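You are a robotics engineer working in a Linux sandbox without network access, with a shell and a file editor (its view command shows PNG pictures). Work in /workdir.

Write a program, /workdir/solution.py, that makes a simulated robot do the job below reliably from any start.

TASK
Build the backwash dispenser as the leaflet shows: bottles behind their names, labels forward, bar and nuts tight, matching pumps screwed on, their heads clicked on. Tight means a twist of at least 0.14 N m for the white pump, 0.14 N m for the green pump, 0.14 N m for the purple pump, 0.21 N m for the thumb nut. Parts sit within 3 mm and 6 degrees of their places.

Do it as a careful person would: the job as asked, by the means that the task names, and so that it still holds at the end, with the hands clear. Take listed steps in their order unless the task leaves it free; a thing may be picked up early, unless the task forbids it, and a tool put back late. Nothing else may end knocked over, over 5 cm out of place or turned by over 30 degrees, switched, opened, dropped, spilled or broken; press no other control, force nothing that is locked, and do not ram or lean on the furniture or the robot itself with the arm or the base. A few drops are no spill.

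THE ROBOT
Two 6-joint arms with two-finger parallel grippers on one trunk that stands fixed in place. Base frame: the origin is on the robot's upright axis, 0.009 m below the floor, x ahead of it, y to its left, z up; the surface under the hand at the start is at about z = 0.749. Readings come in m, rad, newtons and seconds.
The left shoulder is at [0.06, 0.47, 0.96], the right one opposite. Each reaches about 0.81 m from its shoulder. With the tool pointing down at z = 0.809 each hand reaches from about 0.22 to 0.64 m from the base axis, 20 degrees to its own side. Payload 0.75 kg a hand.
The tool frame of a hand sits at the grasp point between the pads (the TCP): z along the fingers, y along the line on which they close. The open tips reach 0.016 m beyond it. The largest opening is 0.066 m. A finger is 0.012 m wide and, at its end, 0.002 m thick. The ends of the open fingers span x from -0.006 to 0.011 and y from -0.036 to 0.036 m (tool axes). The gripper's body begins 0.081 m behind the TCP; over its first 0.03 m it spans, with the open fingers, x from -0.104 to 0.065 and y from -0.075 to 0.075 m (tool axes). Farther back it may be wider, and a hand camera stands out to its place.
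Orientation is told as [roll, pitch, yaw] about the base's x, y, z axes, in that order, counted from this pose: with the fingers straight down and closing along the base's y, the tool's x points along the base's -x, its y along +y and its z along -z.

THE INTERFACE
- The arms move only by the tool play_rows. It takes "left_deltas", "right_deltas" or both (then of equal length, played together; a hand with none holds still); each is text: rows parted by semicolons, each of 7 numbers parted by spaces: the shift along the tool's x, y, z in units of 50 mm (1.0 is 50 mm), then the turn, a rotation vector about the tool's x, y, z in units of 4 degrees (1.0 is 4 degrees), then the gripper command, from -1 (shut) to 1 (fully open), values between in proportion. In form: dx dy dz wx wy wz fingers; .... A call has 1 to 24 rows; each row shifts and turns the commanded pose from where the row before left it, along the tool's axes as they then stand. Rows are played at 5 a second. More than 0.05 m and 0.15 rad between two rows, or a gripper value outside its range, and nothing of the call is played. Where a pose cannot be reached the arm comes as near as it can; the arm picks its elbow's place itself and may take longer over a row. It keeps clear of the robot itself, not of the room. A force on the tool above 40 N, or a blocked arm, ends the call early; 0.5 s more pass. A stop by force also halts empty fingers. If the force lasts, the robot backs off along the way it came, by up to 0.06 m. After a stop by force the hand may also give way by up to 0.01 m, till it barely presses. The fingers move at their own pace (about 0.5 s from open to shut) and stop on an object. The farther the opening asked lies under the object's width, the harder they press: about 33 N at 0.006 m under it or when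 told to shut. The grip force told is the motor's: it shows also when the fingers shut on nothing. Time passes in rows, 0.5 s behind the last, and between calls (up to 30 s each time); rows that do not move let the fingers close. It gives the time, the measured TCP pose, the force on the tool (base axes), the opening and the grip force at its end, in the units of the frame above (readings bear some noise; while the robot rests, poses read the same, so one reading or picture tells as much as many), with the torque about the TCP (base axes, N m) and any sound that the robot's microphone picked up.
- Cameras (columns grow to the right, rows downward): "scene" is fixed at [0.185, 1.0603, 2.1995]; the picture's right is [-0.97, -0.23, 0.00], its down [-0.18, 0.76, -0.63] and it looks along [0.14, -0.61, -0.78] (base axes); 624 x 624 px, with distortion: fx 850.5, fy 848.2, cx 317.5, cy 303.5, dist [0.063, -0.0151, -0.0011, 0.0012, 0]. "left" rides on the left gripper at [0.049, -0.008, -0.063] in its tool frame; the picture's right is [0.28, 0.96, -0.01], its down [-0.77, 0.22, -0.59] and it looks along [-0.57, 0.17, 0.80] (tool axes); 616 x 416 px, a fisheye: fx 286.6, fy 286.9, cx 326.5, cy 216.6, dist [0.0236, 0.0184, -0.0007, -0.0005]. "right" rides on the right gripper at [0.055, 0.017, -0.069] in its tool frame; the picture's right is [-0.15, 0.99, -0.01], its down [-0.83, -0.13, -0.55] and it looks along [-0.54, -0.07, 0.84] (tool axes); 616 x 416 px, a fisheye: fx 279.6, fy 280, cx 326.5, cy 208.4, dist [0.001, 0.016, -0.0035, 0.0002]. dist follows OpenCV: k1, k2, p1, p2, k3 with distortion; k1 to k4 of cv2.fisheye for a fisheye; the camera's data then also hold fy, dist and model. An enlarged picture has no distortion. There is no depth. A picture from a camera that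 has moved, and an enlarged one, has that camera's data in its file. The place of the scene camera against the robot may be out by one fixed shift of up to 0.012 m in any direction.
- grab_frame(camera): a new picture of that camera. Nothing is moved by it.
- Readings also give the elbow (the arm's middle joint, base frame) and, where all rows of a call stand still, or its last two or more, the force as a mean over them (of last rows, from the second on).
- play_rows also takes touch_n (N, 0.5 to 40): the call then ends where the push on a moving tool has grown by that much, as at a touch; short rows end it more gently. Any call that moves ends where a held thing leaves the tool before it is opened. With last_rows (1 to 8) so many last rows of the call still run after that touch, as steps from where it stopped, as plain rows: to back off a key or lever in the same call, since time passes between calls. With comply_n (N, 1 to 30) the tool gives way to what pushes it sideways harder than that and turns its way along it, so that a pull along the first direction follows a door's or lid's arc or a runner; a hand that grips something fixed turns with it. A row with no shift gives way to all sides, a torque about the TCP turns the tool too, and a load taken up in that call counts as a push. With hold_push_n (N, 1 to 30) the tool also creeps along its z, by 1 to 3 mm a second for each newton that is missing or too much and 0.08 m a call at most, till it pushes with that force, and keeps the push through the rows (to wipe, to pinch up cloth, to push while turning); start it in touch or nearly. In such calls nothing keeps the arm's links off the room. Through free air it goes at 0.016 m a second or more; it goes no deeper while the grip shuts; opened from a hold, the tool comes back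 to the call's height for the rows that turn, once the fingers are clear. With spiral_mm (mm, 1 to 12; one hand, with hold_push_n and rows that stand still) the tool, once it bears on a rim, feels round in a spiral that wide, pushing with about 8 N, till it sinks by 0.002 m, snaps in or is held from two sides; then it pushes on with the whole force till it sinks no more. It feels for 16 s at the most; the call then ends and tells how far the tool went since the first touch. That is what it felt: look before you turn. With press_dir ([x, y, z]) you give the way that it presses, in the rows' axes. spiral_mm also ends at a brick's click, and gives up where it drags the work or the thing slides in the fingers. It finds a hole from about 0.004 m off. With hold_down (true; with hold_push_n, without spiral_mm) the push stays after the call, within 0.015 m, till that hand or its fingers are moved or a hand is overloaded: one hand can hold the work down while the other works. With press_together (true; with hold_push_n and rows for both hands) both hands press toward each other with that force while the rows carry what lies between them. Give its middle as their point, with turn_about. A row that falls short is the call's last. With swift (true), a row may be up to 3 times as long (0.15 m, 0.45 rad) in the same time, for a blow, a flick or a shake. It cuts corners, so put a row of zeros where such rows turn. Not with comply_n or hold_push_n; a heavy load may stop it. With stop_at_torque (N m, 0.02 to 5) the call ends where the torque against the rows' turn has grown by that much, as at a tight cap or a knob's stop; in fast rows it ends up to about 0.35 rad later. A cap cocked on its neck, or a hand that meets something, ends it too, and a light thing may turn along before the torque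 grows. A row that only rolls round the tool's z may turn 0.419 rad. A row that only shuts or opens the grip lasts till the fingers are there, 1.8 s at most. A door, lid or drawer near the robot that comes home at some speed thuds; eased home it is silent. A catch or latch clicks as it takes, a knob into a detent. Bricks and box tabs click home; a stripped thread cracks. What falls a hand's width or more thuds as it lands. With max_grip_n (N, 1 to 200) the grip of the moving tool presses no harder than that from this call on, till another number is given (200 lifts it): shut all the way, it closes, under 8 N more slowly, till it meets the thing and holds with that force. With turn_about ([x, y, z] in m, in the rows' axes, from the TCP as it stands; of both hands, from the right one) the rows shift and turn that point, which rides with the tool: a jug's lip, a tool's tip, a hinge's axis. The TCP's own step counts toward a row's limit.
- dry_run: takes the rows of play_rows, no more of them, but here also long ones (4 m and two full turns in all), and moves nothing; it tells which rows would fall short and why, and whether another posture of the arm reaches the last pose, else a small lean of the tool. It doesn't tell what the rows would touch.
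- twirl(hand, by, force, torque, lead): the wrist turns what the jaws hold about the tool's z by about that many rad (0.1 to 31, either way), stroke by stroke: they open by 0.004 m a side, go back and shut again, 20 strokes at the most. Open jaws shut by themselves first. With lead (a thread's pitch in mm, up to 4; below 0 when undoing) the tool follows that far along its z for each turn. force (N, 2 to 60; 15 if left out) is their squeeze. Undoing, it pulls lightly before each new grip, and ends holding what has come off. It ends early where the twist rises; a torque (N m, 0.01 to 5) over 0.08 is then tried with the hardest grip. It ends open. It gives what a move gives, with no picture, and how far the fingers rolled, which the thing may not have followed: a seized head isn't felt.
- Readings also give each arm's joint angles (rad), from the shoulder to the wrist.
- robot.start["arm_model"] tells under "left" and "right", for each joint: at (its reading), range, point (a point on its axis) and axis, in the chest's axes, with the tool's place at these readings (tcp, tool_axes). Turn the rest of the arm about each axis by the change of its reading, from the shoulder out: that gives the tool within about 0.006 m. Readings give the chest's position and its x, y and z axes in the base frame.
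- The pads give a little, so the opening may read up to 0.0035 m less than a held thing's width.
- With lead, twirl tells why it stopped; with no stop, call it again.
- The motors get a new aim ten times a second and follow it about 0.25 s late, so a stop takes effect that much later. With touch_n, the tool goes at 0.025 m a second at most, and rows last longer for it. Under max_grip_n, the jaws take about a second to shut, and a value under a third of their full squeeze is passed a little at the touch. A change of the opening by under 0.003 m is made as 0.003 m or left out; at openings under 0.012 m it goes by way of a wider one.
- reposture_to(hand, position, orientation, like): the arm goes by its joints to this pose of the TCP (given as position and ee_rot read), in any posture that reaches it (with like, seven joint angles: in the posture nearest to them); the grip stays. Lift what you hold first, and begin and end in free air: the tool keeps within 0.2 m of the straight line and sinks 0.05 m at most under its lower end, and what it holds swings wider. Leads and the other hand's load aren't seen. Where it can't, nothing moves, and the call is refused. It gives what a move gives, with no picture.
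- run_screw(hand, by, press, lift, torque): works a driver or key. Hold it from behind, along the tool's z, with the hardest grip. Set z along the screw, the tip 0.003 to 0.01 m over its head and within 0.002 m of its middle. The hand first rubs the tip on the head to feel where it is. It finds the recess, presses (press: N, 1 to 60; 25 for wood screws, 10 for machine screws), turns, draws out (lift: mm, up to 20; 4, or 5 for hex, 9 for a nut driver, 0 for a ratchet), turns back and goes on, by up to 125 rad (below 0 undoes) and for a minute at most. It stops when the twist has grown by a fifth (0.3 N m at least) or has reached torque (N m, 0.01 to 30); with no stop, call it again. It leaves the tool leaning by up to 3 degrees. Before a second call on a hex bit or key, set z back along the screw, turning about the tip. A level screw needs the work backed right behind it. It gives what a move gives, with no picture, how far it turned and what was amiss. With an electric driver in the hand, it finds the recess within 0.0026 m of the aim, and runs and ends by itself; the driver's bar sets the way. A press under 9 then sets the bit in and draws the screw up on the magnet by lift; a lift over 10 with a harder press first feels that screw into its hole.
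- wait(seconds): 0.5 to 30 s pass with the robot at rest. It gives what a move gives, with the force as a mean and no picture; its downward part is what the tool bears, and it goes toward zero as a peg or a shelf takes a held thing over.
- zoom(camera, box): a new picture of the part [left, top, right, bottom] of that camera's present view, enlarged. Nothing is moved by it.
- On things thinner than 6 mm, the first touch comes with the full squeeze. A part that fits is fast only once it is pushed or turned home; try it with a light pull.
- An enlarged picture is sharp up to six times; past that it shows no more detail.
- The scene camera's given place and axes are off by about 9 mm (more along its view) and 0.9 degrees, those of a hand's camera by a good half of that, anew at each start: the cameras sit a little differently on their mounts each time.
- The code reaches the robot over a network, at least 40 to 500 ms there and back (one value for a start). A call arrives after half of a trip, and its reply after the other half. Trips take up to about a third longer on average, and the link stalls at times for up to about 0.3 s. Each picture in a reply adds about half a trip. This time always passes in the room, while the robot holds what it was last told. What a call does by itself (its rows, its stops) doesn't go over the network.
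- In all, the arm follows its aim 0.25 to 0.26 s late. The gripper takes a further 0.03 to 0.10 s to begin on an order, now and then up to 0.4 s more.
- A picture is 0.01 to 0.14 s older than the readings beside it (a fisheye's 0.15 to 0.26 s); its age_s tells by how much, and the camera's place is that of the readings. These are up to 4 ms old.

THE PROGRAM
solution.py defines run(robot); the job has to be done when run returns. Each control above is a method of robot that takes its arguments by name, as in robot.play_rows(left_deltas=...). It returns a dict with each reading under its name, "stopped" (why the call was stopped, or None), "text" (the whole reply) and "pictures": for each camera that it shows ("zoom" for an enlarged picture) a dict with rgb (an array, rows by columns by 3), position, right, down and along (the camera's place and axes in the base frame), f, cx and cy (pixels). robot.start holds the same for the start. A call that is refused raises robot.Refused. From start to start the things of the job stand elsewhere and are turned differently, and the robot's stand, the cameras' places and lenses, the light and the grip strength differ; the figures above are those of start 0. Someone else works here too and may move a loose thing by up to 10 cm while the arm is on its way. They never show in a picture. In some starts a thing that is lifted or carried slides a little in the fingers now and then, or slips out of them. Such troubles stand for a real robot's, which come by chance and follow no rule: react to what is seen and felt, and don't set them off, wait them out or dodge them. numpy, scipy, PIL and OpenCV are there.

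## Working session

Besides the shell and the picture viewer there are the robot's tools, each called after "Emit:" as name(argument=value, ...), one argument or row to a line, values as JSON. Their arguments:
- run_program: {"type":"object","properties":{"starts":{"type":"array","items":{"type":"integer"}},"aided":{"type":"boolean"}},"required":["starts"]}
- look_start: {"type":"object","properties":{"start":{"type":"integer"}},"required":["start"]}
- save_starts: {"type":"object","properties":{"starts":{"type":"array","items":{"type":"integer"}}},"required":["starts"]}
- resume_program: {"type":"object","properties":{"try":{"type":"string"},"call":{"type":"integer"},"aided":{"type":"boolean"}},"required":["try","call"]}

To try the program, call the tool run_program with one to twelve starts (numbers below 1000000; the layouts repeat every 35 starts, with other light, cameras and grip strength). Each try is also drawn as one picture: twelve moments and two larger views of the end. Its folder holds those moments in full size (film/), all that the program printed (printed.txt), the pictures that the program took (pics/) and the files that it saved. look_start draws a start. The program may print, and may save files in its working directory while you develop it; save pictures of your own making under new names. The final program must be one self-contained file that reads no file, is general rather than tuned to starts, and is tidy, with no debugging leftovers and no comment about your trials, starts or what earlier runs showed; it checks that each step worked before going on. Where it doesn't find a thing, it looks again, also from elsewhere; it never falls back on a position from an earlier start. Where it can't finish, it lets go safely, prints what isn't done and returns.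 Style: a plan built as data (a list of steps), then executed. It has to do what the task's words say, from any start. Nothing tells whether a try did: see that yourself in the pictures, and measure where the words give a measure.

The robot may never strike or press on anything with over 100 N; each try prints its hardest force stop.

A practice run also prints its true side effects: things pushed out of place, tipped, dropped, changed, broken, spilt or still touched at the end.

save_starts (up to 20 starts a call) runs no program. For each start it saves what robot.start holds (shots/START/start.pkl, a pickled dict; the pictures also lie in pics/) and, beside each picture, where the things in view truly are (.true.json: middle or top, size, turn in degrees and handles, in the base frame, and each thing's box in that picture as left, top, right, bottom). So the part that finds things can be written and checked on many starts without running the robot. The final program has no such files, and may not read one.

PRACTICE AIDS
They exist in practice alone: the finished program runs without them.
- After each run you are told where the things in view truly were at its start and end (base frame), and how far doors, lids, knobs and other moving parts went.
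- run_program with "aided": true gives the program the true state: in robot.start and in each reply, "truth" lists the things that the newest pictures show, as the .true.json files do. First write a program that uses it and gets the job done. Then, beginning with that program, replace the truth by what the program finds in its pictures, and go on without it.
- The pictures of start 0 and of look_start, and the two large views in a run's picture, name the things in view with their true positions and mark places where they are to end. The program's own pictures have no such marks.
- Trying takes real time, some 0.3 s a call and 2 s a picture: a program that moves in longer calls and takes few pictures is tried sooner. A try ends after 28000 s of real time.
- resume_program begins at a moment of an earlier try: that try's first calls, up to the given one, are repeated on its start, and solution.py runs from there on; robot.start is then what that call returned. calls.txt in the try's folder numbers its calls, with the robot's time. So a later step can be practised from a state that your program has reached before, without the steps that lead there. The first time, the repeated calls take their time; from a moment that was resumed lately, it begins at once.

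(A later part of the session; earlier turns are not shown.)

```bash
cd /workdir && cat src/f_bench.py src/g_plan.py
```

```text
# ---------------------------------------------------------------- what stands on the table

GREENNESS = {"white": 0.0, "green": 0.16, "purple": -0.22}
PAINTED_RING = {"bottle": (19, 92), "pump": (11, 17.2), "head": (7, 21.1)}  # radius and height, mm
BORNE_OUT = 0.42  # the least share of a thing's edges that has to show


def greenness(points, views, things):
    """How much greener than grey the points look, or None where no view shows them."""
    values = [sample(view.log, view.project(points))[view.sees(points, things)] @ [-0.5, 1, -0.5] for view in views]
    values = np.concatenate(values)
    return np.median(values) if len(values) else None


def colour_of(thing, views, others):
    if thing.kind not in PAINTED_RING:
        return None
    ring = Shape().circle(0, *PAINTED_RING[thing.kind], 12).points
    value = greenness(thing.outer(ring), views, [thing, *others]) or 0.0
    return min(GREENNESS, key=lambda colour: abs(GREENNESS[colour] - value))


LABEL = np.stack(np.meshgrid(np.arange(-16, 17), -26, np.arange(46, 76)), -1)[0] / 1000


def bottle_side(bottle, side):
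    """Points where a label would be on that side of the bottle, counted from the front, and the side's normal."""
    turn = rot_z(side * np.pi / 2)
    return bottle.outer(LABEL.reshape(-1, 3) @ turn.T), -bottle.pose[:3, :3] @ turn[:, 1]


def lettering(bottle, views, others):
    """How much print shows on each side of a bottle. NaN for a side not seen."""
    amounts = np.full(4, np.nan)
    for side in range(4):
        points, normal = bottle_side(bottle, side)
        readings = []
        for view in views:
            way = view.eye - points.mean(0)
            detail = view.f * (way @ normal) / (way @ way)
            seen = view.sees(points, others) if detail > 250 and unit(way) @ normal > 0.15 else [False]
            if np.mean(seen) > 0.7:
                patch = sample(view.log, view.project(points)).mean(-1).reshape(LABEL.shape[:2])
                fine = np.abs(patch - cv2.GaussianBlur(patch, (0, 0), 2.5)).ravel()
                readings.append((detail, np.percentile(fine[seen], 65)))
        if readings:
            amounts[side] = np.median([amount for _, amount in sorted(readings)[-3:]])
    return amounts


def face_label_forward(bottle, views, others):
    """Turn the bottle's frame so that its front is the labelled side. False if the views leave that open."""
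    amounts = lettering(bottle, views, others)
    side = np.argmax(np.nan_to_num(amounts, nan=0.016))
    known = amounts[side] > 0.016 or np.isnan(amounts).sum() == 1
    if known:
        bottle.pose = bottle.pose @ frame(axes=rot_z(side * np.pi / 2))
    return known


def name_plates(base, side):
    """Points on the three name plates, were they on that side (-1: front, 1: back) of the base."""
    return np.array([base.outer(np.array([[slot * PITCH + x, side * 36.1, z] for x in range(-28, 29, 4)
                                          for z in (18, 22, 26)]) / 1000) for slot in (-1, 0, 1)])


def colours_of_names(base, side, views, things):
    """The colours of the name plates on that side of the base, along its x. None if none show there."""
    values = [greenness(plate, views, things) for plate in name_plates(base, side)]
    if None in values or np.diff(np.sort(values)).min() < 0.06:
        return None
    return [sorted(GREENNESS, key=GREENNESS.get)[rank] for rank in np.argsort(np.argsort(values))]


class Bench:
    """The table and all that is known to stand on it."""

    def __init__(self):
        self.height, self.size = 0.74, 1.0
        self.edges = np.zeros((0, 3))  # a place (x, y, 1) times a row is its distance in from an edge of the table
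        robot = Shape().box([-600, -130, 812], [600, 360, 842]).rod(-470, 70, 842, 1000).rod(470, 70, 842, 1000)
        self.fixtures = {"robot": Thing("robot", frame([0.06, 0, 0], rot_z(np.pi / 2)), shape=robot)}
        self.parts = [Thing(kind) for kind in ("base", "bar", "stud", "stud", "nut", "nut")]
        self.parts += [Thing(kind, colour=colour) for kind in PAINTED_RING for colour in GREENNESS]
        self.base = self.one("base")
        for part in self.parts[1:]:
            host = {"pump": "bottle", "head": "pump"}.get(part.kind)
            part.host = self.one(host, part.colour) if host else self.base
        for stud, along in zip(self.all("stud"), (-POST, POST)):
            stud.along, stud.mounted = along, True
        self.missing = [part for part in self.parts if not part.mounted]

    @property
    def things(self):
        return [*self.fixtures.values(), *(part for part in self.parts if part.pose is not None and part not in self.missing)]

    def all(self, kind):
        return [part for part in self.parts if part.kind == kind]

    def one(self, kind, colour=None):
        return next(part for part in self.all(kind) if part.colour == colour)

    def but(self, *things):
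        return [thing for thing in self.things if thing not in things]

    def riders(self, thing):
        """All that is mounted on the thing, or on what is mounted on it."""
        direct = [part for part in self.parts if part.mounted and part.host is thing]
        return direct + [rider for part in direct for rider in self.riders(part)]

    def move(self, thing, pose):
        for rider in self.riders(thing):
            rider.pose = pose @ inverse(thing.pose) @ rider.pose
        thing.pose = pose

    def refit(self, thing, views, spread):
        """Fit the thing to the views. False, and no change, if they don't show it."""
        trial = Thing(thing.kind, thing.pose, thing.size)
        seen = fit(trial, views, spread, self.but(thing)) > BORNE_OUT
        if seen:
            self.move(thing, trial.pose)
        return seen

    def in_from_edge(self, points):
        return np.min(points[..., :2] @ self.edges[:, :2].T + self.edges[:, 2], -1)

    def search(self, overhead, kind):
        """All things of a kind that stand clear of the known things, the best seen first."""
        foot = self.height + KINDS[kind].waits_at * self.size / 1000
        spread = leeway(0.003, 0.003, 0.04 * bool(KINDS[kind].period))
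        if self.base.pose is None:
            spread = leeway(0.008, 0.008, 0.04, size=0.05)

        def clear_of(thing, others):
            return all(other.distance(thing.outer([[0, 0, 0.01]]))[0] > 0.006 for other in others)

        found = []
        for pose in overhead.candidates(kind, foot, self.size, 3 if kind in ("base", "bar") else 20):
            thing = Thing(kind, pose, self.size)
            if clear_of(thing, self.things) and fit(thing, overhead.views, spread, self.things) > 0.5 * BORNE_OUT:
                found.append((fit(thing, overhead.views, 0.3 * spread, self.things), thing))
        things = []
        for support, thing in sorted(found, key=lambda entry: -entry[0]):
            if support > BORNE_OUT and clear_of(thing, things):
                thing.colour = colour_of(thing, overhead.views, self.things)
                things.append(thing)
        return things

    def find_missing(self, overhead):
        for kind in KINDS:
            if any(part.kind == kind for part in self.missing) and (kind == "base" or self.base.pose is not None):
                for found in self.search(overhead, kind):
                    part = next((part for part in self.missing if (part.kind, part.colour) == (kind, found.colour)), None)
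                    if part:
                        self.enter(part, found)

    def enter(self, part, found):
        """Note where a part was found. The first sight of some parts also tells of what they stand on."""
        first_sight = part.pose is None
        if first_sight:
            part.pose, part.size = found.pose, found.size
        if first_sight and part is self.base:
            self.height, self.size = part.place[2], part.size
            for stud in self.all("stud"):
                stud.pose, stud.size = stud.seat, part.size
        if first_sight and part.kind == "bar":
            self.fixtures["rest"] = Thing("rest", part.at(0, 0, -12), self.size, Shape().rod(0, 58, 0, 10))
        if "stand" not in self.fixtures and all(pump.pose is not None for pump in self.all("pump")):
            feet = np.array([pump.at(0, 0, -100)[:3, 3] for pump in self.all("pump")])
            shape = Shape().box([-95, -22, 0], [95, 22, 99]).box([-95, -30, 0], [95, 30, 8])
            self.fixtures["stand"] = Thing("stand", frame(feet.mean(0), rot_z(bearing(feet[0] - feet[1]))), self.size, shape)
        self.move(part, found.pose)
        self.missing.remove(part)

    def find_leaflet(self, points):
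        """The leaflet bears most of the feature points: it is the slab that they span."""
        points = points[(points[:, 2] > self.height + 0.02) & (norm(points[:, :2]) < 1.2)]
        near = np.ones(len(points), bool)
        for limit in (0.1, 0.03, 0.01, 0.005):
            middle = np.median(points[near], 0)
            axes = np.linalg.svd(unit(points[near] - middle), full_matrices=False)[2]
            near = np.abs((points - middle) @ axes[2]) < limit
        normal = axes[2] * -np.sign(axes[2, 0])
        across = unit(np.cross(UP, normal))
        pose = frame(middle, np.c_[across, np.cross(normal, across), normal])
        low, high = np.percentile(apply(inverse(pose), points[near]) * 1000, [0.5, 99.5], axis=0)
        blank = max(25, 420 - (high - low)[0])
        self.fixtures["leaflet"] = Thing("leaflet", pose, shape=Shape().box(low - [blank, 200, 120], high + [blank, 25, 0]))

    def find_edges(self, overhead):
        """The near edge and the sides of the table: the clearest long lines that have all things behind them."""
        edges = overhead.edges(self.height) * (overhead.places[..., 0] > 0.2)  # not the robot's own plate
        feet = np.array([thing.place for thing in self.parts])

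        def clearest(angles, span):
            lines = [(angle, offset) for angle in angles
                     for offset in np.min(feet @ heading(angle)) - np.arange(0.02, 0.45, 0.002)]
            middle = np.array([0.45, 0.0, 0.0])
            places = np.array([middle + (offset - middle @ heading(angle)) * heading(angle)
                               + np.linspace(-span, span, 100)[:, None] * heading(angle + np.pi / 2) for angle, offset in lines])
            cells = (places[..., :2] - Overhead.CORNER)[..., ::-1] / Overhead.CELL
            along = np.float32(np.pad((edges * -np.exp(-2j * np.mean(angles))).real, ((0, 1), (1, 1))))
            angle, offset = lines[np.argmax(sample(along, cells + [1, 0]).mean(1))]
            self.edges = np.vstack([self.edges, [np.cos(angle), np.sin(angle), -offset]])
            return angle

        inward = clearest(np.arange(-0.25, 0.25, 0.004), 0.5)
        for side in (-1, 1):
            clearest(inward + side * np.pi / 2 + np.array([-0.01, 0, 0.01]), 0.2)

    def lean(self):
        """The turn about the table's middle that makes it level, going by the feet of the things on it."""
        feet = np.array([thing.at(0, 0, -KINDS[thing.kind].waits_at)[:3, 3] for thing in self.parts
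                         if thing.kind in ("base", "bottle", "pump", "head", "nut")])
        middle = feet.mean(0)
        slope = np.linalg.lstsq((feet - middle)[:, :2], (feet - middle)[:, 2], rcond=None)[0]
        return frame(middle, rot([-slope[1], slope[0], 0])) @ frame(-middle), middle[2]


# ---------------------------------------------------------------- choosing grips, places and ways

# In millimetres: height of the pads' middle on the thing, how far the tips reach past it, width of the thing there,
# opening to come with, height over its seat at which it meets its host and at which it is clear of everything.
# In radians: greatest lean of the tool, direction of the fingers' flat side on the thing and how far that may be off.
Grip = namedtuple("Grip", "height depth width opening mouth rise lean facing sector")
GRIPS = {
    "bottle": Grip(108, 8, 22.3, 46, 20, 130, 0.7, 0, np.pi),
    "bar": Grip(3.5, 6.5, 41.2, 60, 27, 52, 0.4, 0, 0.01),
    "nut": Grip(8.5, 5.5, 25.2, 40, 12, 42, 0.8, 0, np.pi),
    "pump": Grip(9.5, 7, 30.3, 44, 13, 108, 1.1, 0, np.pi),
    "head": Grip(15, 9, 22.5, 40, 8.5, 38, 0.7, np.pi / 2, 0.7),
}
YAWS, LEANS = np.arange(48) * np.pi / 24, np.arange(12) / 10
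ATTITUDES = np.array([[tool_pose([0, 0, 0], yaw, lean) for yaw in YAWS] for lean in LEANS])
TURNED = (np.arange(len(YAWS))[:, None] + np.arange(len(YAWS))) % len(YAWS)
PAD, TIP = 0.003, 0.016  # the middle of the finger tips, along the tool's x and z
HOVER = 0.03
Leg = namedtuple("Leg", "arm grip goal cost")  # grip: the tool's pose in the thing's frame


def hand_balls(opening):
    """Balls that wrap the hand: middles in the tool's frame, and radii."""
    balls = [(3 + x * (6 + 23 * back), side * (500 * opening + 2 + y * 22 * back), 16 - 66 * back, 1 + 6 * back)
             for back in (0, 0.15, 0.35, 0.65, 1) for x, y in ((-1, 0.3), (0, 1), (1, 0.3)) for side in (-1, 1)]
    balls += [(x, y, -85, 20) for x in (-12, 12) for y in range(-60, 61, 30)]
    balls += [(55, y, -77, 17) for y in (-10, 10)] + [(x, 0, -117, 34) for x in (-95, -50, 25)]
    balls += [(0, 0, z, 48) for z in (-125, -165, -205)]
    return np.array(balls) / 1000


def clearance(poses, balls, things, table):
    """The least room between the balls, carried to each of the poses, and the things or the table."""
    middles = poses[..., None, :3, 3] + balls[:, :3] @ np.swapaxes(poses[..., :3, :3], -1, -2)
    distances = middles[..., 2] - table
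    for thing in things:
        distances = np.minimum(distances, thing.distance(middles))
    return np.min(distances - balls[:, 3], -1)


def grips_on(thing):
    """The tool's pose in the thing's frame, for each lean and yaw."""
    grip = GRIPS[thing.kind]
    return frame([0, 0, grip.height * thing.size / 1000]) @ ATTITUDES @ frame([-PAD, 0, grip.depth / 1000 - TIP])


def grip_costs(rig, thing, pose, rise, obstacles=None):
    """How ill each grip (arm, lean, yaw) suits the thing at pose. Without obstacles, only the reach counts."""
    grip, tools = GRIPS[thing.kind], pose @ grips_on(thing)
    raised = frame(UP * rise) @ tools
    costs = np.array([0.7 * arm.strain(tools) + 0.3 * arm.strain(raised) for arm in rig.arms])
    off = np.abs(wrap(YAWS - grip.facing, np.pi))
    costs += np.where(off <= grip.sector, 0.2 * (off / grip.sector) ** 2 * (grip.sector < 1), np.inf)
    costs += np.where(LEANS <= grip.lean, LEANS ** 2, np.inf)[:, None]
    usable = np.isfinite(costs).any(0)
    if obstacles is not None:
        way = np.array([frame(UP * height) for height in (0.005, min(rise, HOVER))])[:, None] @ tools[usable]
        room = clearance(way, hand_balls(grip.opening * thing.size / 1000), obstacles, rig.bench.height - 0.008).min(0)
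        costs[:, usable] += np.where(room > 0, np.maximum(1 - room / 0.008, 0), np.inf)
    return costs


def cheapest_legs(first, second):
    """For each turn of the thing on its way, the least cost of one grip that serves both ends."""
    return (first[:, :, None] + second[:, :, TURNED]).min((0, 1, 3))


def best_leg(rig, thing, first, second, goal, turn):
    costs = first + second[:, :, TURNED[turn]]
    hand, lean, yaw = np.unravel_index(costs.argmin(), costs.shape)
    return Leg(rig.arms[hand], grips_on(thing)[lean, yaw], goal @ frame(axes=rot_z(YAWS[turn])), costs.min())


def alike_turns(thing):
    """The turns with which the thing sits equally well in its seat."""
    return np.arange(0, len(YAWS), {"nut": 1, "pump": 1, "bar": len(YAWS) // 2}.get(thing.kind, len(YAWS)))


def seat_rise(thing):
    return GRIPS[thing.kind].rise * thing.size / 1000


def lift_of(thing):
    """How far the thing has to rise straight up from where it waits."""
    return 0.1 * thing.size if thing.kind == "pump" else HOVER


def pick_costs(rig, thing):
    return grip_costs(rig, thing, thing.pose, lift_of(thing), rig.bench.but(thing))


def direct_leg(rig, thing, seat):
    """The best single grip that takes the thing from where it is to its seat."""
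    first, last = pick_costs(rig, thing), grip_costs(rig, thing, seat, seat_rise(thing), rig.bench.but(thing))
    turns = alike_turns(thing)
    return best_leg(rig, thing, first, last, seat, turns[cheapest_legs(first, last)[turns].argmin()])


class Floor:
    """A map of the table in which each cell tells, bit by bit, which things are near. The last bit is the table's edge."""

    CELL = 0.004
    CORNER = np.array([0.0, -0.8])

    def __init__(self, bench, margins, edge_margin):
        places = self.CORNER + self.CELL * np.stack(np.indices((240, 400)), -1)
        self.bits = ((bench.in_from_edge(places) < edge_margin) | (places[..., 0] < 0.22)) << len(margins)
        for bit, (thing, margin) in enumerate(margins.items()):
            for height in (0.005, 0.016):
                self.bits |= (thing.distance(np.insert(places, 2, bench.height + height, -1)) < margin) << bit

    def under(self, points):
        """The bits that any point in each set of points has."""
        cells = np.clip((points[..., :2] - self.CORNER) / self.CELL + 0.5, 0, np.array(self.bits.shape) - 1).astype(int)
        return np.bitwise_or.reduce(self.bits[cells[..., 0], cells[..., 1]], -1)


def footprint(thing):
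    """Points some 2 cm apart that cover the thing as seen from above, in its own frame."""
    points = thing.shape.edges(10 * UP) * [thing.size, thing.size, 0]
    points = points[np.argsort(-norm(points))]
    return points[np.unique(np.round(points / 0.022), axis=0, return_index=True)[1]]


def staging_leg(rig, thing, seat, keep_clear=()):
    """The best way to a free place on the table from which one grip takes the thing to its seat."""
    bench = rig.bench
    others = bench.but(thing)
    small = thing.kind in ("nut", "head")
    margins = {other: 0.06 if small and other.kind in ("base", "bottle", "stand", "leaflet") else 0.025 for other in others}
    margins.update({ghost: 0.03 for ghost in keep_clear})
    margins.update({ghost: 0.07 for ghost in keep_clear[-1:] if small})
    floor = Floor(bench, margins, 0.015)
    first, last = pick_costs(rig, thing), grip_costs(rig, thing, seat, seat_rise(thing), None if keep_clear else others)
    last = last[:, :, TURNED[alike_turns(thing)]].min(2)
    outlines = np.array([footprint(thing) @ rot_z(yaw).T for yaw in YAWS])

    def rated(place, obstacles=None):
        free = floor.under(place + outlines) == 0
        if not free.any():
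            return np.inf, None
        middle = grip_costs(rig, thing, frame(place), HOVER, obstacles)
        costs = np.where(free, cheapest_legs(first, middle) + np.minimum(cheapest_legs(last, middle), 20), np.inf)
        way = norm(place - thing.place) + norm(place - seat[:3, 3])
        return costs.min() + way, best_leg(rig, thing, first, middle, frame(place), costs.argmin())

    places = [np.array([x, y, bench.height]) for x in np.arange(0.27, 0.63, 0.025) for y in np.arange(-0.55, 0.56, 0.025)]
    places.sort(key=lambda place: rated(place)[0])
    for first_place in range(0, 60, 6):
        cost, leg = min((rated(place, others) for place in places[first_place:first_place + 6]), key=lambda entry: entry[0])
        if np.isfinite(cost):
            return leg._replace(cost=cost)
    return Leg(None, None, None, np.inf)


STATIONS = np.array([-POST, -PITCH, 0, PITCH, POST]) / (2 * POST) + 0.5  # from one post to the other
MOVING_PRICE = {"nut": 0.8, "head": 0.8, "bottle": 1.2, "bar": 3.0}
Pull = namedtuple("Pull", "end start goal")  # which post, from where to where


def base_faults(rig, posts, limit):
    """For each pair of post places, by how much it misses what the arms need, and what it costs them."""
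    stations = posts[:, None, 0] + STATIONS[:, None] * (posts[:, None, 1] - posts[:, None, 0])
    reach = {arm: arm.distance(stations) for arm in rig.arms}
    upright = np.minimum(*reach.values())
    along = 0.075 * unit(posts[:, 1] - posts[:, 0])
    pump_arm, bottle_arm, bar_arm = (rig.nearest_arm(rig.bench.all(kind)[0].place) for kind in ("pump", "bottle", "bar"))
    bar_wrist = np.minimum(bar_arm.distance(stations[:, 2] + along), bar_arm.distance(stations[:, 2] - along))
    missing = np.maximum(upright - limit, 0).sum(1) + np.maximum(reach[pump_arm][:, 1:4] - 0.655, 0).sum(1)
    cost = 12 * np.maximum(upright - 0.52, 0).sum(1) + np.clip((bar_wrist - 0.54) / 0.03, 0, 1) * 4 \
        + np.clip((reach[pump_arm] - 0.62) / 0.07, 0, 1).sum(1) * 1.5 \
        + np.clip((reach[bottle_arm][:, 1:4] - 0.63) / 0.05, 0, 1).sum(1) * 1.5
    return missing, cost


def towed(posts, ends, shifts):
    """Both posts along pulls on one of them. The other post trails like a trailer's axle."""
    which = np.arange(len(posts))
    head, tail = posts[which, ends] @ [1, 1j], posts[which, 1 - ends] @ [1, 1j]
    shift = (shifts @ [1, 1j])[:, None] * np.linspace(0.125, 1, 8)
    length = np.abs(head - tail)[:, None]
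    slant = 2 * np.arctan(np.tan(np.angle((head - tail)[:, None] / shift) / 2) * np.exp(-np.abs(shift) / length))
    head = head[:, None] + shift
    pair = np.stack([head, head - length * np.exp(1j * (np.angle(shift) + slant))], -1)
    pair = np.where(ends[:, None, None] == 0, pair, pair[..., ::-1])
    return np.stack([pair.real, pair.imag], -1)


def can_tow(arm, starts, shifts):
    """Roughly, whether the arm can hold a post all along each pull with a finger behind it."""
    ends = np.stack([starts, starts + shifts])
    out, way = unit(ends.mean(0) - arm.shoulder[:2]), unit(shifts)
    along = np.sum(out * way, -1)[:, None]
    out = unit(unit(out - along * way) + np.clip(along, -0.5, 0) * way)
    return (arm.distance(ends).max(0) < 0.555) | (arm.distance(ends - 0.12 * out).max(0) < 0.56)


def base_between(base, posts):
    return Thing("base", frame([*posts.mean(0), base.pose[2, 3]], rot_z(bearing(posts[1] - posts[0]))), base.size)


def plan_pulls(rig, chance):
    """Pulls that bring the base where each nut and pump can be turned from straight above.

    Gives the pulls, the things that are in their way, and the base along that way.
    """
    bench, base = rig.bench, rig.bench.base
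    posts = base.outer([[-POST / 1000, 0, 0], [POST / 1000, 0, 0]])[None, :, :2]
    rim = footprint(base)
    here = np.vstack([apply(base.pose, rim + UP * height) for height in (0.005, 0.016)])
    others = [thing for thing in bench.but(base) if thing.kind not in ("pump", "stud")]
    margins = {thing: min(0.02, thing.distance(here).min() - 0.004) for thing in others}
    on_the_way = Floor(bench, margins, min(0.003, bench.in_from_edge(here).min() - 0.004))
    at_the_end = Floor(bench, {t: 0.055 if t.kind in ("nut", "head") else m for t, m in margins.items()}, 0.0)
    prices = np.array([MOVING_PRICE.get(thing.kind, 1000) for thing in others] + [1000])

    def touched(floor, pairs):
        along = unit(pairs[..., 1, :] - pairs[..., 0, :])
        axes = np.stack([along, along[..., ::-1] * [-1, 1]], -2)
        return floor.under((pairs.mean(-2, keepdims=True) + rim[:, :2] @ axes).reshape(len(pairs), -1, 2))

    def price(bits):
        return (bits[:, None] >> np.arange(len(prices)) & 1) @ prices

    spent, bits, stories, best = np.zeros(1), np.zeros(1, int), [()], (500, None, None)
    for count in range(6):
        missing, cost = base_faults(rig, posts, 0.547 if count else 0.556)
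        in_the_way = bits | touched(at_the_end, posts)
        total = spent + cost + price(in_the_way) + 1000 * (missing > 0)
        if total.min() < best[0]:
            best = total.min(), stories[total.argmin()], in_the_way[total.argmin()]
        promise = spent + 0.5 * cost + price(bits) + 12 * missing
        order = [k for k in np.argsort(promise) if spent[k] + price(bits[k:k + 1])[0] + 1 < best[0]]
        if not order:
            break
        distinct = np.sort(np.unique(np.round(posts[order] / 0.035), axis=0, return_index=True)[1])[:150]
        parents = chance.choice(np.array(order)[distinct], 24000)
        ends = chance.integers(2, size=len(parents))
        shifts = unit(chance.normal(size=(len(parents), 2))) * (0.012 + 0.29 * chance.random((len(parents), 1)) ** 1.5)
        starts = posts[parents, ends]
        held = np.any([can_tow(arm, starts, shifts) for arm in rig.arms], axis=0)
        steady = np.sum(shifts * unit(posts[parents, 1 - ends] - starts), -1) < 0.09
        parents, ends, shifts, starts = (values[held & steady] for values in (parents, ends, shifts, starts))
        ways = towed(posts[parents], ends, shifts)
        posts, spent, bits = ways[:, -1], spent[parents] + 1 + 3 * norm(shifts), bits[parents] | touched(on_the_way, ways)
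        stories = [stories[parent] + ((Pull(end, start, start + shift), way),)
                   for parent, end, start, shift, way in zip(parents, ends, starts, shifts, ways)]
    _, story, in_the_way = best
    if story is None:
        raise Failed("there is no way to draw the base within reach")
    ghosts = [base] + [base_between(base, pair) for _, way in story for pair in way]
    return [pull for pull, _ in story], [thing for bit, thing in enumerate(others) if in_the_way >> bit & 1], ghosts
```

```bash
cd /workdir && cat src/h_rig.py src/i_moves.py src/j_job.py
```

```text
# ---------------------------------------------------------------- moving about and looking

# ahead, to the arm's own side, lean
SURVEY_STOPS = [(0.30, 0.45, -0.15), (0.52, 0.44, 0.1), (0.47, 0.18, 0.1), (0.31, 0.12, -0.15)]
SURVEY_VARIANTS = [(0.0, 0.0), (-0.1, -0.6), (0.06, 0.6)]  # shift to the arm's own side, yaw


class Rig:
    """The robot and what it knows of the table."""

    def __init__(self, robot):
        self.arms = [Arm(robot, hand) for hand in HANDS]
        self.scene = Camera(robot, "scene")
        self.bench = Bench()
        self.views = []  # of the last survey
        self.chance = np.random.default_rng(0)

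    def nearest_arm(self, point):
        return min(self.arms, key=lambda arm: arm.distance(point))

    def route(self, arm, goal):
        """The postures on the lowest way to goal that leaves room round the hand and its load."""
        balls, things = hand_balls(arm.width), self.bench.but(arm.held)
        if arm.held:
            load = apply(arm.hold, arm.held.shape.edges(np.ones(3))[::3] * arm.held.size)
            balls = np.vstack([balls, np.insert(load, 3, 0.0, 1)])

        def shortfall(postures):
            poses = np.array([arm.pose_at(q) for a, b in zip([arm.q] + postures, postures)
                              for q in np.linspace(a, b, int(norm((b - a) * [25, 25, 20, 10, 10, 6])) + 2)])
            room, places = clearance(poses, balls, things, self.bench.height), poses[:, :3, 3]
            near_ends = np.minimum(*(room[end] + 0.1 * norm(places - places[end]) for end in (0, -1)))
            return np.max(np.minimum(0.03, near_ends - 0.003) - room)

        routes = [[goal]]
        for stretch, height in itertools.product((0.58, 0.47), self.bench.height + np.arange(0.1, 0.36, 0.04)):
            routes.append([arm.drawn_in(shifted(pose, UP * max(height - pose[2, 3], 0)), stretch)
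                           for pose in (arm.pose, goal)] + [goal])
        least, best = np.inf, None
        for poses in routes:
            postures = [arm.solve(pose) for pose in poses]
            if all(posture is not None for posture in postures) and (lack := shortfall(postures)) < least - 0.002:
                least, best = lack, postures
            if least <= 0:
                break
        if best is None:
            raise Setback("the place is out of reach")
        return best

    def go(self, arm, goal):
        for _ in range(3):
            if all(arm.swing([posture]) for posture in self.route(arm, goal) if norm(posture - arm.q) > 0.02):
                return
        raise Setback("the arm was stopped on its way")

    def park(self, arm):
        if norm(gap(arm.pose, arm.rest)[:3]) > 0.03:
            self.go(arm, arm.rest)

    def travel(self, arm, goal):
        """Put the other arm away, then take this one to goal."""
        self.park(self.arms[arm is self.arms[0]])
        self.go(arm, goal)

    def look_for(self, *parts):
        """Look over the whole table, from other places each time, until these and all other missing parts are found."""
        bench = self.bench
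        bench.missing += [part for part in parts if part not in bench.missing]
        for shift, yaw in SURVEY_VARIANTS:
            self.views = []
            for arm in self.arms:
                side = SIDE[arm.hand]
                for ahead, aside, lean in SURVEY_STOPS:
                    self.travel(arm, arm.drawn_in(tool_pose([ahead, side * (aside + shift), 1.03], side * yaw, lean)))
                    self.views.append(arm.camera.wide())
            self.park(self.arms[-1])
            self.views += [self.scene.look([x, y, bench.height + 0.04] + STAR * [0.17, 0.2, 0.05])
                           for x in (0.34, 0.56) for y in (-0.33, 0, 0.33)]
            overhead = Overhead(self.views)
            bench.find_missing(overhead)
            if not bench.missing:
                return overhead
        raise Failed(f"the {bench.missing[0]} is nowhere to be seen")

    def level(self, views):
        """Tip the frame that the calibration gave until the table is level in it."""
        turn, self.bench.height = self.bench.lean()
        for arm in self.arms:
            origin = frame(arm.chain.points[0])
            arm.errors[12:] = gap(origin, turn @ arm.foot() @ origin)[:5]
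        self.scene.errors = gap(self.scene.told, turn @ self.scene.pose)
        for thing in self.bench.things:
            thing.pose = turn @ thing.pose if thing.kind == "leaflet" else frame(apply(turn, thing.place), thing.pose[:3, :3])
        for view in views:
            view.place()

    def face_view(self, points, normal):
        """A view of points on an upright face, from the best place that a hand can get to. None if there is none."""
        count, middle, options = 6000, points.mean(0), []
        for arm in self.arms:
            poses = self.chance.choice(ATTITUDES.reshape(-1, 4, 4), count)
            in_picture = unit(self.chance.uniform([-0.25, -0.5, 1], [0.25, -0.25, 1], (count, 3)))
            sight = np.einsum("nij,nj->ni", poses[:, :3, :3], in_picture @ arm.mount[:3, :3].T)
            distance = self.chance.uniform(0.2, 0.35, count)
            poses[:, :3, 3] = middle - sight * distance[:, None] - poses[:, :3, :3] @ arm.mount[:3, 3]
            merit = np.minimum(-sight @ normal, 0.6) - 0.05 * arm.strain(poses) - distance
            usable = np.isfinite(merit) & (-sight @ normal > 0.16) & (poses[:, 0, 3] > 0.2)
            poses, merit = poses[usable], merit[usable]
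            free = clearance(poses, hand_balls(arm.width), self.bench.things, self.bench.height) > 0.035
            options += zip(merit[free], itertools.repeat(arm), poses[free])
        for _, arm, pose in sorted(options, key=lambda option: -option[0])[:300]:
            if arm.camera.preview(pose).sees(points, self.bench.things).mean() > 0.9 and arm.solve(pose) is not None:
                self.travel(arm, pose)
                return arm.camera.look(middle + 1.3 * (points - middle))
        return None

    def lookout(self, arm, pose, thing):
        """A pose to one side of the given one from which much of the thing shows, past the hand's load."""
        back, others = unit(pose[:3, 0] * [1, 1, 0]), self.bench.but(arm.held)

        def merit(option):
            view = arm.camera.preview(option)
            shift = option[:3, 3] - pose[:3, 3]
            shown = view.sees(thing.outer(thing.shape.edges(view.eye)), others).mean()
            return shown + 5 * min(abs(np.cross(back, shift)[2]), 0.035) - 2 * norm(shift)

        return max((arm.drawn_in(shifted(pose, behind * back + aside * np.cross(UP, back)))
                    for behind in (0, 0.03, 0.07, 0.11) for aside in (-0.08, -0.04, 0.04, 0.08)), key=merit)

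    def spot(self, arm, thing, spread):
        """Look at the thing from where the hand is, and fit it. False if it isn't there."""
        return self.bench.refit(thing, [arm.camera.look_at(thing, 0.004 + 2.5 * spread[0, 0])], spread)

    def check_hold(self, arm):
        """See how the held thing lies in the fingers."""
        thing = arm.held
        thing.pose = arm.pose @ arm.hold
        view = arm.camera.look_at(thing, 0.008)
        view.carried = []
        axes, pads = arm.pose[:3, :3], apply(arm.pose, [PAD, 0, TIP / 2])
        spread = np.zeros((7, 7))
        spread[:3, :3], spread[3:6, 3:6] = axes * [0.0015, 0.0005, 0.0015], axes * [0.008, 0.03, 0.03]
        spread[:3, 3:6] = -skew(thing.place - pads) @ spread[3:6, 3:6]
        if not any(self.bench.refit(thing, [view], share * spread) for share in (1, 3)):
            raise Setback(f"the {thing} doesn't lie in the fingers as it should")
        arm.hold = inverse(arm.pose) @ thing.pose


# ---------------------------------------------------------------- taking and putting

def upright(pose):
    return frame(pose[:3, 3], rot_z(yaw_of(pose)))


def reach_down(arm, goal, mouth=0.012, play=0.0012):
    """From above, bring the open fingers down round a thing. Gives how far short of goal they stay."""
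    tips = np.array([PAD, 0, TIP])
    arm.step(shifted(goal, UP * 0.022))
    return arm.lower(tips, apply(goal, tips), mouth, play)


def let_go(arm, opening):
    """Open the fingers and rise clear."""
    if arm.held:
        arm.held.pose, arm.held = arm.pose @ arm.hold, None
    arm.set_opening(opening)
    arm.glide(shifted(arm.pose, UP * (HOVER + 0.005)))


def opening_for(thing):
    return GRIPS[thing.kind].opening * thing.size / 1000


def grasp(arm, thing):
    if abs(arm.set_opening(0) - GRIPS[thing.kind].width * thing.size / 1000) > 0.004:
        let_go(arm, opening_for(thing))
        raise Setback(f"the fingers missed the {thing}")


def pick(rig, thing, leg):
    arm = leg.arm
    arm.set_opening(opening_for(thing))
    rig.travel(arm, shifted(thing.pose @ leg.grip, UP * HOVER))
    if not rig.spot(arm, thing, leeway(0.003, 0.001, 0.03)):
        raise Setback(f"the {thing} is not where it was")
    reach_down(arm, thing.pose @ leg.grip)
    grasp(arm, thing)
    arm.held, arm.hold, thing.mounted = thing, inverse(arm.pose) @ thing.pose, False
    arm.hold[1, 3] = 0
    arm.glide(shifted(arm.pose, UP * lift_of(thing)))
    rig.check_hold(arm)


def set_down(rig, arm, goal):
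    """Stand the held thing at goal."""
    thing = arm.held
    rig.travel(arm, arm.drawn_in(shifted(goal @ inverse(arm.hold), UP * (lift_of(thing) + 0.005))))
    rig.check_hold(arm)
    arm.glide(shifted(goal @ inverse(arm.hold), UP * 0.022))
    arm.lower(arm.hold[:3, 3], goal[:3, 3] - 0.001 * UP, 0.0, 0.003)
    let_go(arm, opening_for(thing))
    thing.pose = upright(shifted(thing.pose, UP * (goal[2, 3] - thing.place[2])))
    if not rig.spot(arm, thing, leeway(0.003, 0.001, 0.04)):
        raise Setback(f"the {thing} didn't stay where it was put")


def hover_over_seat(rig, arm, turn):
    """Bring the held thing over its seat, measuring the host from two places and the thing in the fingers."""
    thing, bench = arm.held, rig.bench

    def over(height):
        return shifted(thing.seat @ turn @ inverse(arm.hold), UP * height)

    def measure(spread):
        views.append(arm.camera.look_at(thing.host, 0.004 + 2.5 * spread[0, 0]))
        if not bench.refit(thing.host, views, spread):
            raise Setback(f"the {thing.host} is not where it was")
        rig.check_hold(arm)

    views = []
    rig.travel(arm, rig.lookout(arm, over(seat_rise(thing) + 0.015), thing.host))
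    measure(leeway(0.002, 0.001, 0.005))
    arm.glide(over(seat_rise(thing)))
    arm.glide(over(GRIPS[thing.kind].mouth / 1000 + 0.028))
    measure(leeway(0.001, 0.0015, 0.005))


def seat_offset(thing):
    """The twist from the thing's seat to the thing, turns that make no difference left out."""
    period = 2 * np.pi / len(alike_turns(thing))
    yaw = yaw_of(thing.pose) - yaw_of(thing.seat)
    return gap(thing.seat @ frame(axes=rot_z(yaw - wrap(yaw, period) * (period > 1))), thing.pose)


# millimetres over its seat down to which a thing goes without screwing or pressing
LOOSE_AT = {"bottle": 0, "bar": 0, "nut": 6, "pump": 9, "head": 4.5}
TRIES = [(0, 0), (1, 0), (-1, 0), (0, 1), (0, -1), (1.6, 0.8), (-1.6, -0.8), (1.6, -0.8), (-1.6, 0.8)]  # mm, tool's x and y


def insert(rig, arm, turn):
    """Lower the held thing into its seat. Where it is held up at the mouth, try again a little to one side."""
    thing = arm.held
    mouth, loose = np.array([GRIPS[thing.kind].mouth, LOOSE_AT[thing.kind]]) * thing.size / 1000
    hover_over_seat(rig, arm, turn)
    for offset in TRIES:
        seat = shifted(thing.seat @ turn, upright(arm.pose)[:3, :2] @ offset / 1000)
        arm.step(shifted(seat @ inverse(arm.hold), UP * (mouth + 0.017)))
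        height = arm.lower(arm.hold[:3, 3], seat[:3, 3] + UP * (loose - 0.001), mouth - loose + 0.001, 0.0005)
        if height - 0.001 < 0.5 * (mouth - loose):
            return let_go(arm, opening_for(thing))
        arm.glide(shifted(arm.pose, UP * 0.025))
        rig.check_hold(arm)
    raise Setback(f"the {thing} won't go in")


def is_seated(rig, arm, thing, height, slack):
    """Look whether the thing sits squarely in its seat, at most slack above height (both in millimetres)."""
    rig.spot(arm, thing.host, leeway(0.001, 0.001, 0.003))
    if not rig.spot(arm, thing, leeway(0.002, 0.003, 0.03, 0.02)):
        return False
    off = seat_offset(thing)
    return norm(off[:2]) < 0.0025 and off[2] < (height + slack) * thing.size / 1000 and norm(off[3:5]) < 0.06


def carry_in(rig, thing):
    """Take the thing to its seat, by way of a place on the table where one grip doesn't serve."""
    for _ in range(4):
        leg = direct_leg(rig, thing, thing.seat)
        detour = staging_leg(rig, thing, thing.seat) if leg.cost > 2 and thing.kind != "pump" else None
        if detour and detour.cost + 1.5 < leg.cost:
            pick(rig, thing, detour)
            set_down(rig, detour.arm, detour.goal)
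        elif np.isfinite(leg.cost):
            turn = inverse(thing.seat) @ leg.goal
            pick(rig, thing, leg)
            insert(rig, leg.arm, turn)
            thing.mounted = is_seated(rig, leg.arm, thing, LOOSE_AT[thing.kind], 2.5)
            if not thing.mounted:
                raise Setback(f"the {thing} doesn't sit right")
            return
    raise Failed(f"no grip takes the {thing} to its seat")


# ---------------------------------------------------------------- screwing, pressing, towing

STROKE = 4.8  # rad


def plumb_grip(arm, point, roll):
    """The tool upright with its tips round point, the wrist rolled that far from its middle."""
    return tool_pose(point + UP * TIP, arm.outward(point) - roll)


def roll(arm, angle, pace=0.3, **options):
    count = int(abs(angle) / pace) + 1
    return arm.play([frame(axes=rot_z(angle / count))] * count, **options)


def twist_up(arm, torque):
    """Turn on in small steps until the wrist feels the torque twice running. Gives the last twist felt."""
    felt = [0.0, 0.0]
    while min(felt[-2:]) < torque and len(felt) < 24 and roll(arm, 0.03):
        felt.append(arm.reply[arm.hand + "_wrist_torque"][2])
    return min(felt[-2:])


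def screw_down(rig, thing, torque):
    """Turn the thing clockwise, stroke by stroke, until it is down and takes the torque."""
    arm, opening = rig.nearest_arm(thing.place), opening_for(thing)
    arm.set_opening(opening)
    rig.travel(arm, arm.drawn_in(plumb_grip(arm, thing.place + UP * HOVER, -2.75)))
    if not is_seated(rig, arm, thing, LOOSE_AT[thing.kind], 3):
        raise Setback(f"the {thing} doesn't sit right")
    tips, low = np.array([0, 0, TIP]), np.append(thing.place[:2], thing.seat[2, 3] + 0.0035)
    arm.step(plumb_grip(arm, low + UP * 0.025, -2.75))
    arm.lower(tips, low + UP * 0.002, 0.012, 0.001)
    for _ in range(16):
        grasp(arm, thing)
        tight = not roll(arm, STROKE, stop_at_torque=0.12) and twist_up(arm, torque) >= torque
        if tight:
            break
        arm.set_opening(opening)
        roll(arm, -wrap(yaw_of(plumb_grip(arm, low, -2.75)) - yaw_of(arm.pose) - 3) - 3, 0.41)
        for _ in range(4):
            off = low - apply(arm.pose, tips)
            if norm(off * [1, 1, 0.35]) > 0.0008:
                arm.nudge(tips, 0.8 * off)
    let_go(arm, opening)
    if not (tight and is_seated(rig, arm, thing, 0, 2)):
        raise Setback(f"the {thing} isn't screwed down")


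def press_home(rig, head):
    """Press on the head with the finger tips until it has snapped down."""
    arm, tips = rig.nearest_arm(head.place), np.array([PAD, 0, TIP])
    rig.travel(arm, arm.drawn_in(plumb_grip(arm, head.place + UP * (HOVER + 0.01), 0)))
    if not is_seated(rig, arm, head, LOOSE_AT["head"], 3):
        raise Setback(f"the {head} doesn't sit right")
    top = head.at(0, 0, 21)[:3, 3]
    arm.set_opening(0.009)
    arm.lower(tips, top, 0.0, 0.0008)
    for _ in range(25):
        if not arm.nudge(tips, np.append(0.6 * (top - apply(arm.pose, tips))[:2], -0.004)) or arm.force[2] > 30:
            break
    arm.glide(plumb_grip(arm, top + UP * 0.035, 0))
    arm.glide(plumb_grip(arm, top + UP * 0.02, 0))
    arm.set_opening(opening_for(head))
    if not is_seated(rig, arm, head, 0, 1.5):
        raise Setback(f"the {head} isn't clicked on")


def tow(rig, pull):
    """Draw the base along by one of its posts."""
    bench, base = rig.bench, rig.bench.base
    posts = base.outer([[-POST / 1000, 0, 0.09], [POST / 1000, 0, 0.09]])
    shift = np.append(pull.goal - pull.start, 0)
    grips = ATTITUDES @ frame([-PAD, 0, 0.012])
    way = np.array([frame(posts[pull.end] + offset) for offset in
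                    (0.07 * UP, *np.linspace(0, shift, 5), shift + 0.07 * UP)])[:, None, None] @ grips
    room = clearance(way, hand_balls(0.04), bench.but(base, *bench.riders(base)), bench.height).min(0)
    outward = np.array([heading(yaw) for yaw in YAWS]) @ unit(shift)
    costs = np.array([arm.strain(way[1:-1]).max(0) for arm in rig.arms]) + LEANS[:, None] ** 2 \
        + 100 * np.maximum(0.02 - room, 0) + 20 * np.maximum(outward - 0.1, 0) + 12 * outward ** 2 + 20 * np.maximum(LEANS - 0.7, 0)[:, None]
    if not np.isfinite(costs.min()):
        raise Setback("no grip serves to draw the base")
    hand, lean, yaw = np.unravel_index(costs.argmin(), costs.shape)
    arm, post = rig.arms[hand], base.inner(posts[pull.end])
    arm.set_opening(0.04)
    rig.travel(arm, arm.drawn_in(way[0, lean, yaw]))
    if not rig.spot(arm, base, leeway(0.003, 0.001, 0.01)):
        raise Setback("the base is not where it was")
    grip = frame(base.outer(post)) @ grips[lean, yaw]
    arm.glide(shifted(grip, UP * 0.03))
    reach_down(arm, grip)
    arm.set_opening(0)
    start = arm.pose
    for share in np.linspace(0, 1, int(norm(shift) / 0.04) + 2)[1:].tolist() + [1] * 3:
        off = gap(shifted(grip, shift * share), arm.pose)
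        if arm.width > 0.004 and norm(off[:2]) > 0.003:
            arm.step(shifted(grip, shift * share + 0.75 * off[2] * UP))
    moved = gap(start, arm.pose)[None, :2]
    bench.move(base, base_between(base, towed(posts[None, :, :2], np.array([pull.end]), moved)[0, -1]).pose)
    arm.set_opening(0.04)
    arm.glide(arm.drawn_in(shifted(arm.pose, UP * 0.085)))
    views = [arm.camera.wide(), rig.scene.look_at(base, 0.05)]
    if not (bench.refit(base, views, leeway(0.008, 0.001, 0.05)) and bench.refit(base, views, leeway(0.002, 0.001, 0.01))):
        raise Setback("the base didn't follow the pull")


# ---------------------------------------------------------------- the steps

def find_parts(rig):
    points, views = calibrate(rig.arms, rig.scene)
    rig.bench.find_leaflet(points)
    overhead = rig.look_for()
    rig.level(views + rig.views)
    rig.bench.find_edges(overhead)
    rig.views = views + rig.views


def read_label(rig, bottle):
    """Find the bottle's labelled side, going round to look at sides that haven't shown yet."""
    others = rig.bench.but(bottle)
    for side in range(5):
        if face_label_forward(bottle, rig.views, others):
            return
        if side < 4 and np.isnan(lettering(bottle, rig.views, others)[side]):
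            rig.views += filter(None, [rig.face_view(*bottle_side(bottle, side))])
    raise Setback(f"the label of the {bottle} doesn't show")


def read_labels(rig):
    for bottle in rig.bench.all("bottle"):
        read_label(rig, bottle)


def bring_base(rig):
    for _ in range(8):
        pulls, in_the_way, ghosts = plan_pulls(rig, rig.chance)
        for thing in sorted(in_the_way, key=lambda thing: rig.nearest_arm(thing.place).distance(thing.place)):
            leg = staging_leg(rig, thing, ghosts[-1].at(0, 0, 12 if thing.kind == "bottle" else 110), ghosts)
            if not leg.arm:
                raise Failed(f"there is no room for the {thing}")
            pick(rig, thing, leg)
            set_down(rig, leg.arm, leg.goal)
        if not pulls:
            return
        tow(rig, pulls[0])
    raise Failed("the base won't come within reach")


def read_names(rig):
    """Find the side of the base that bears the names, and with them each bottle's pocket."""
    bench, base = rig.bench, rig.bench.base
    for side in sorted((-1, 1), key=lambda side: side * base.pose[0, 1]):
        view = rig.face_view(name_plates(base, side).reshape(-1, 3), side * base.pose[:3, 1])
        colours = view and colours_of_names(base, side, [view], bench.things)
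        if colours:
            break
    else:
        raise Setback("the names don't show")
    if side > 0:
        base.pose = base.pose @ frame(axes=rot_z(np.pi))
        for stud in bench.all("stud"):
            stud.along = -stud.along
    for slot, colour in zip((side, 0, -side), colours):
        bench.one("bottle", colour).along = slot * PITCH


def stand_bottle(rig, colour):
    carry_in(rig, rig.bench.one("bottle", colour))


def lay_bar(rig):
    carry_in(rig, rig.bench.one("bar"))


def fit_nut(rig, number):
    nut, stud = (sorted(rig.bench.all(kind), key=lambda thing: thing.place[1])[number] for kind in ("nut", "stud"))
    nut = rig.bench.all("nut")[number]
    if not nut.mounted:
        nut.host = stud
        carry_in(rig, nut)
    screw_down(rig, nut, 0.34)


def fit_pump(rig, colour):
    pump = rig.bench.one("pump", colour)
    if not pump.mounted:
        carry_in(rig, pump)
    screw_down(rig, pump, 0.28)


def fit_head(rig, colour):
    head = rig.bench.one("head", colour)
    head.host.pose = frame(head.host.place, rig.bench.base.pose[:3, :3])
    if not head.mounted:
        carry_in(rig, head)
    press_home(rig, head)


Step = namedtuple("Step", "text action arguments", defaults=[()])
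PLAN = [
    Step("find the parts", find_parts),
    Step("find the bottles' labels", read_labels),
    Step("bring the base within reach", bring_base),
    Step("read the names on the base", read_names),
    *(Step(f"stand the {colour} bottle behind its name", stand_bottle, (colour,)) for colour in GREENNESS),
    Step("lay the locking bar on", lay_bar),
    *(Step(f"screw thumb nut {number + 1} tight", fit_nut, (number,)) for number in range(2)),
    *(Step(f"screw the {colour} pump tight", fit_pump, (colour,)) for colour in GREENNESS),
    *(Step(f"click the {colour} head on", fit_head, (colour,)) for colour in GREENNESS),
]


def run(robot):
    rig = Rig(robot)
    for number, step in enumerate(PLAN):
        try:
            step.action(rig, *step.arguments)
        except (Failed, robot.Refused) as trouble:
            print(f"Stopped: {trouble}. Not done: " + "; ".join(step.text for step in PLAN[number:]))
            break
    for arm in rig.arms:
        rig.park(arm)
```

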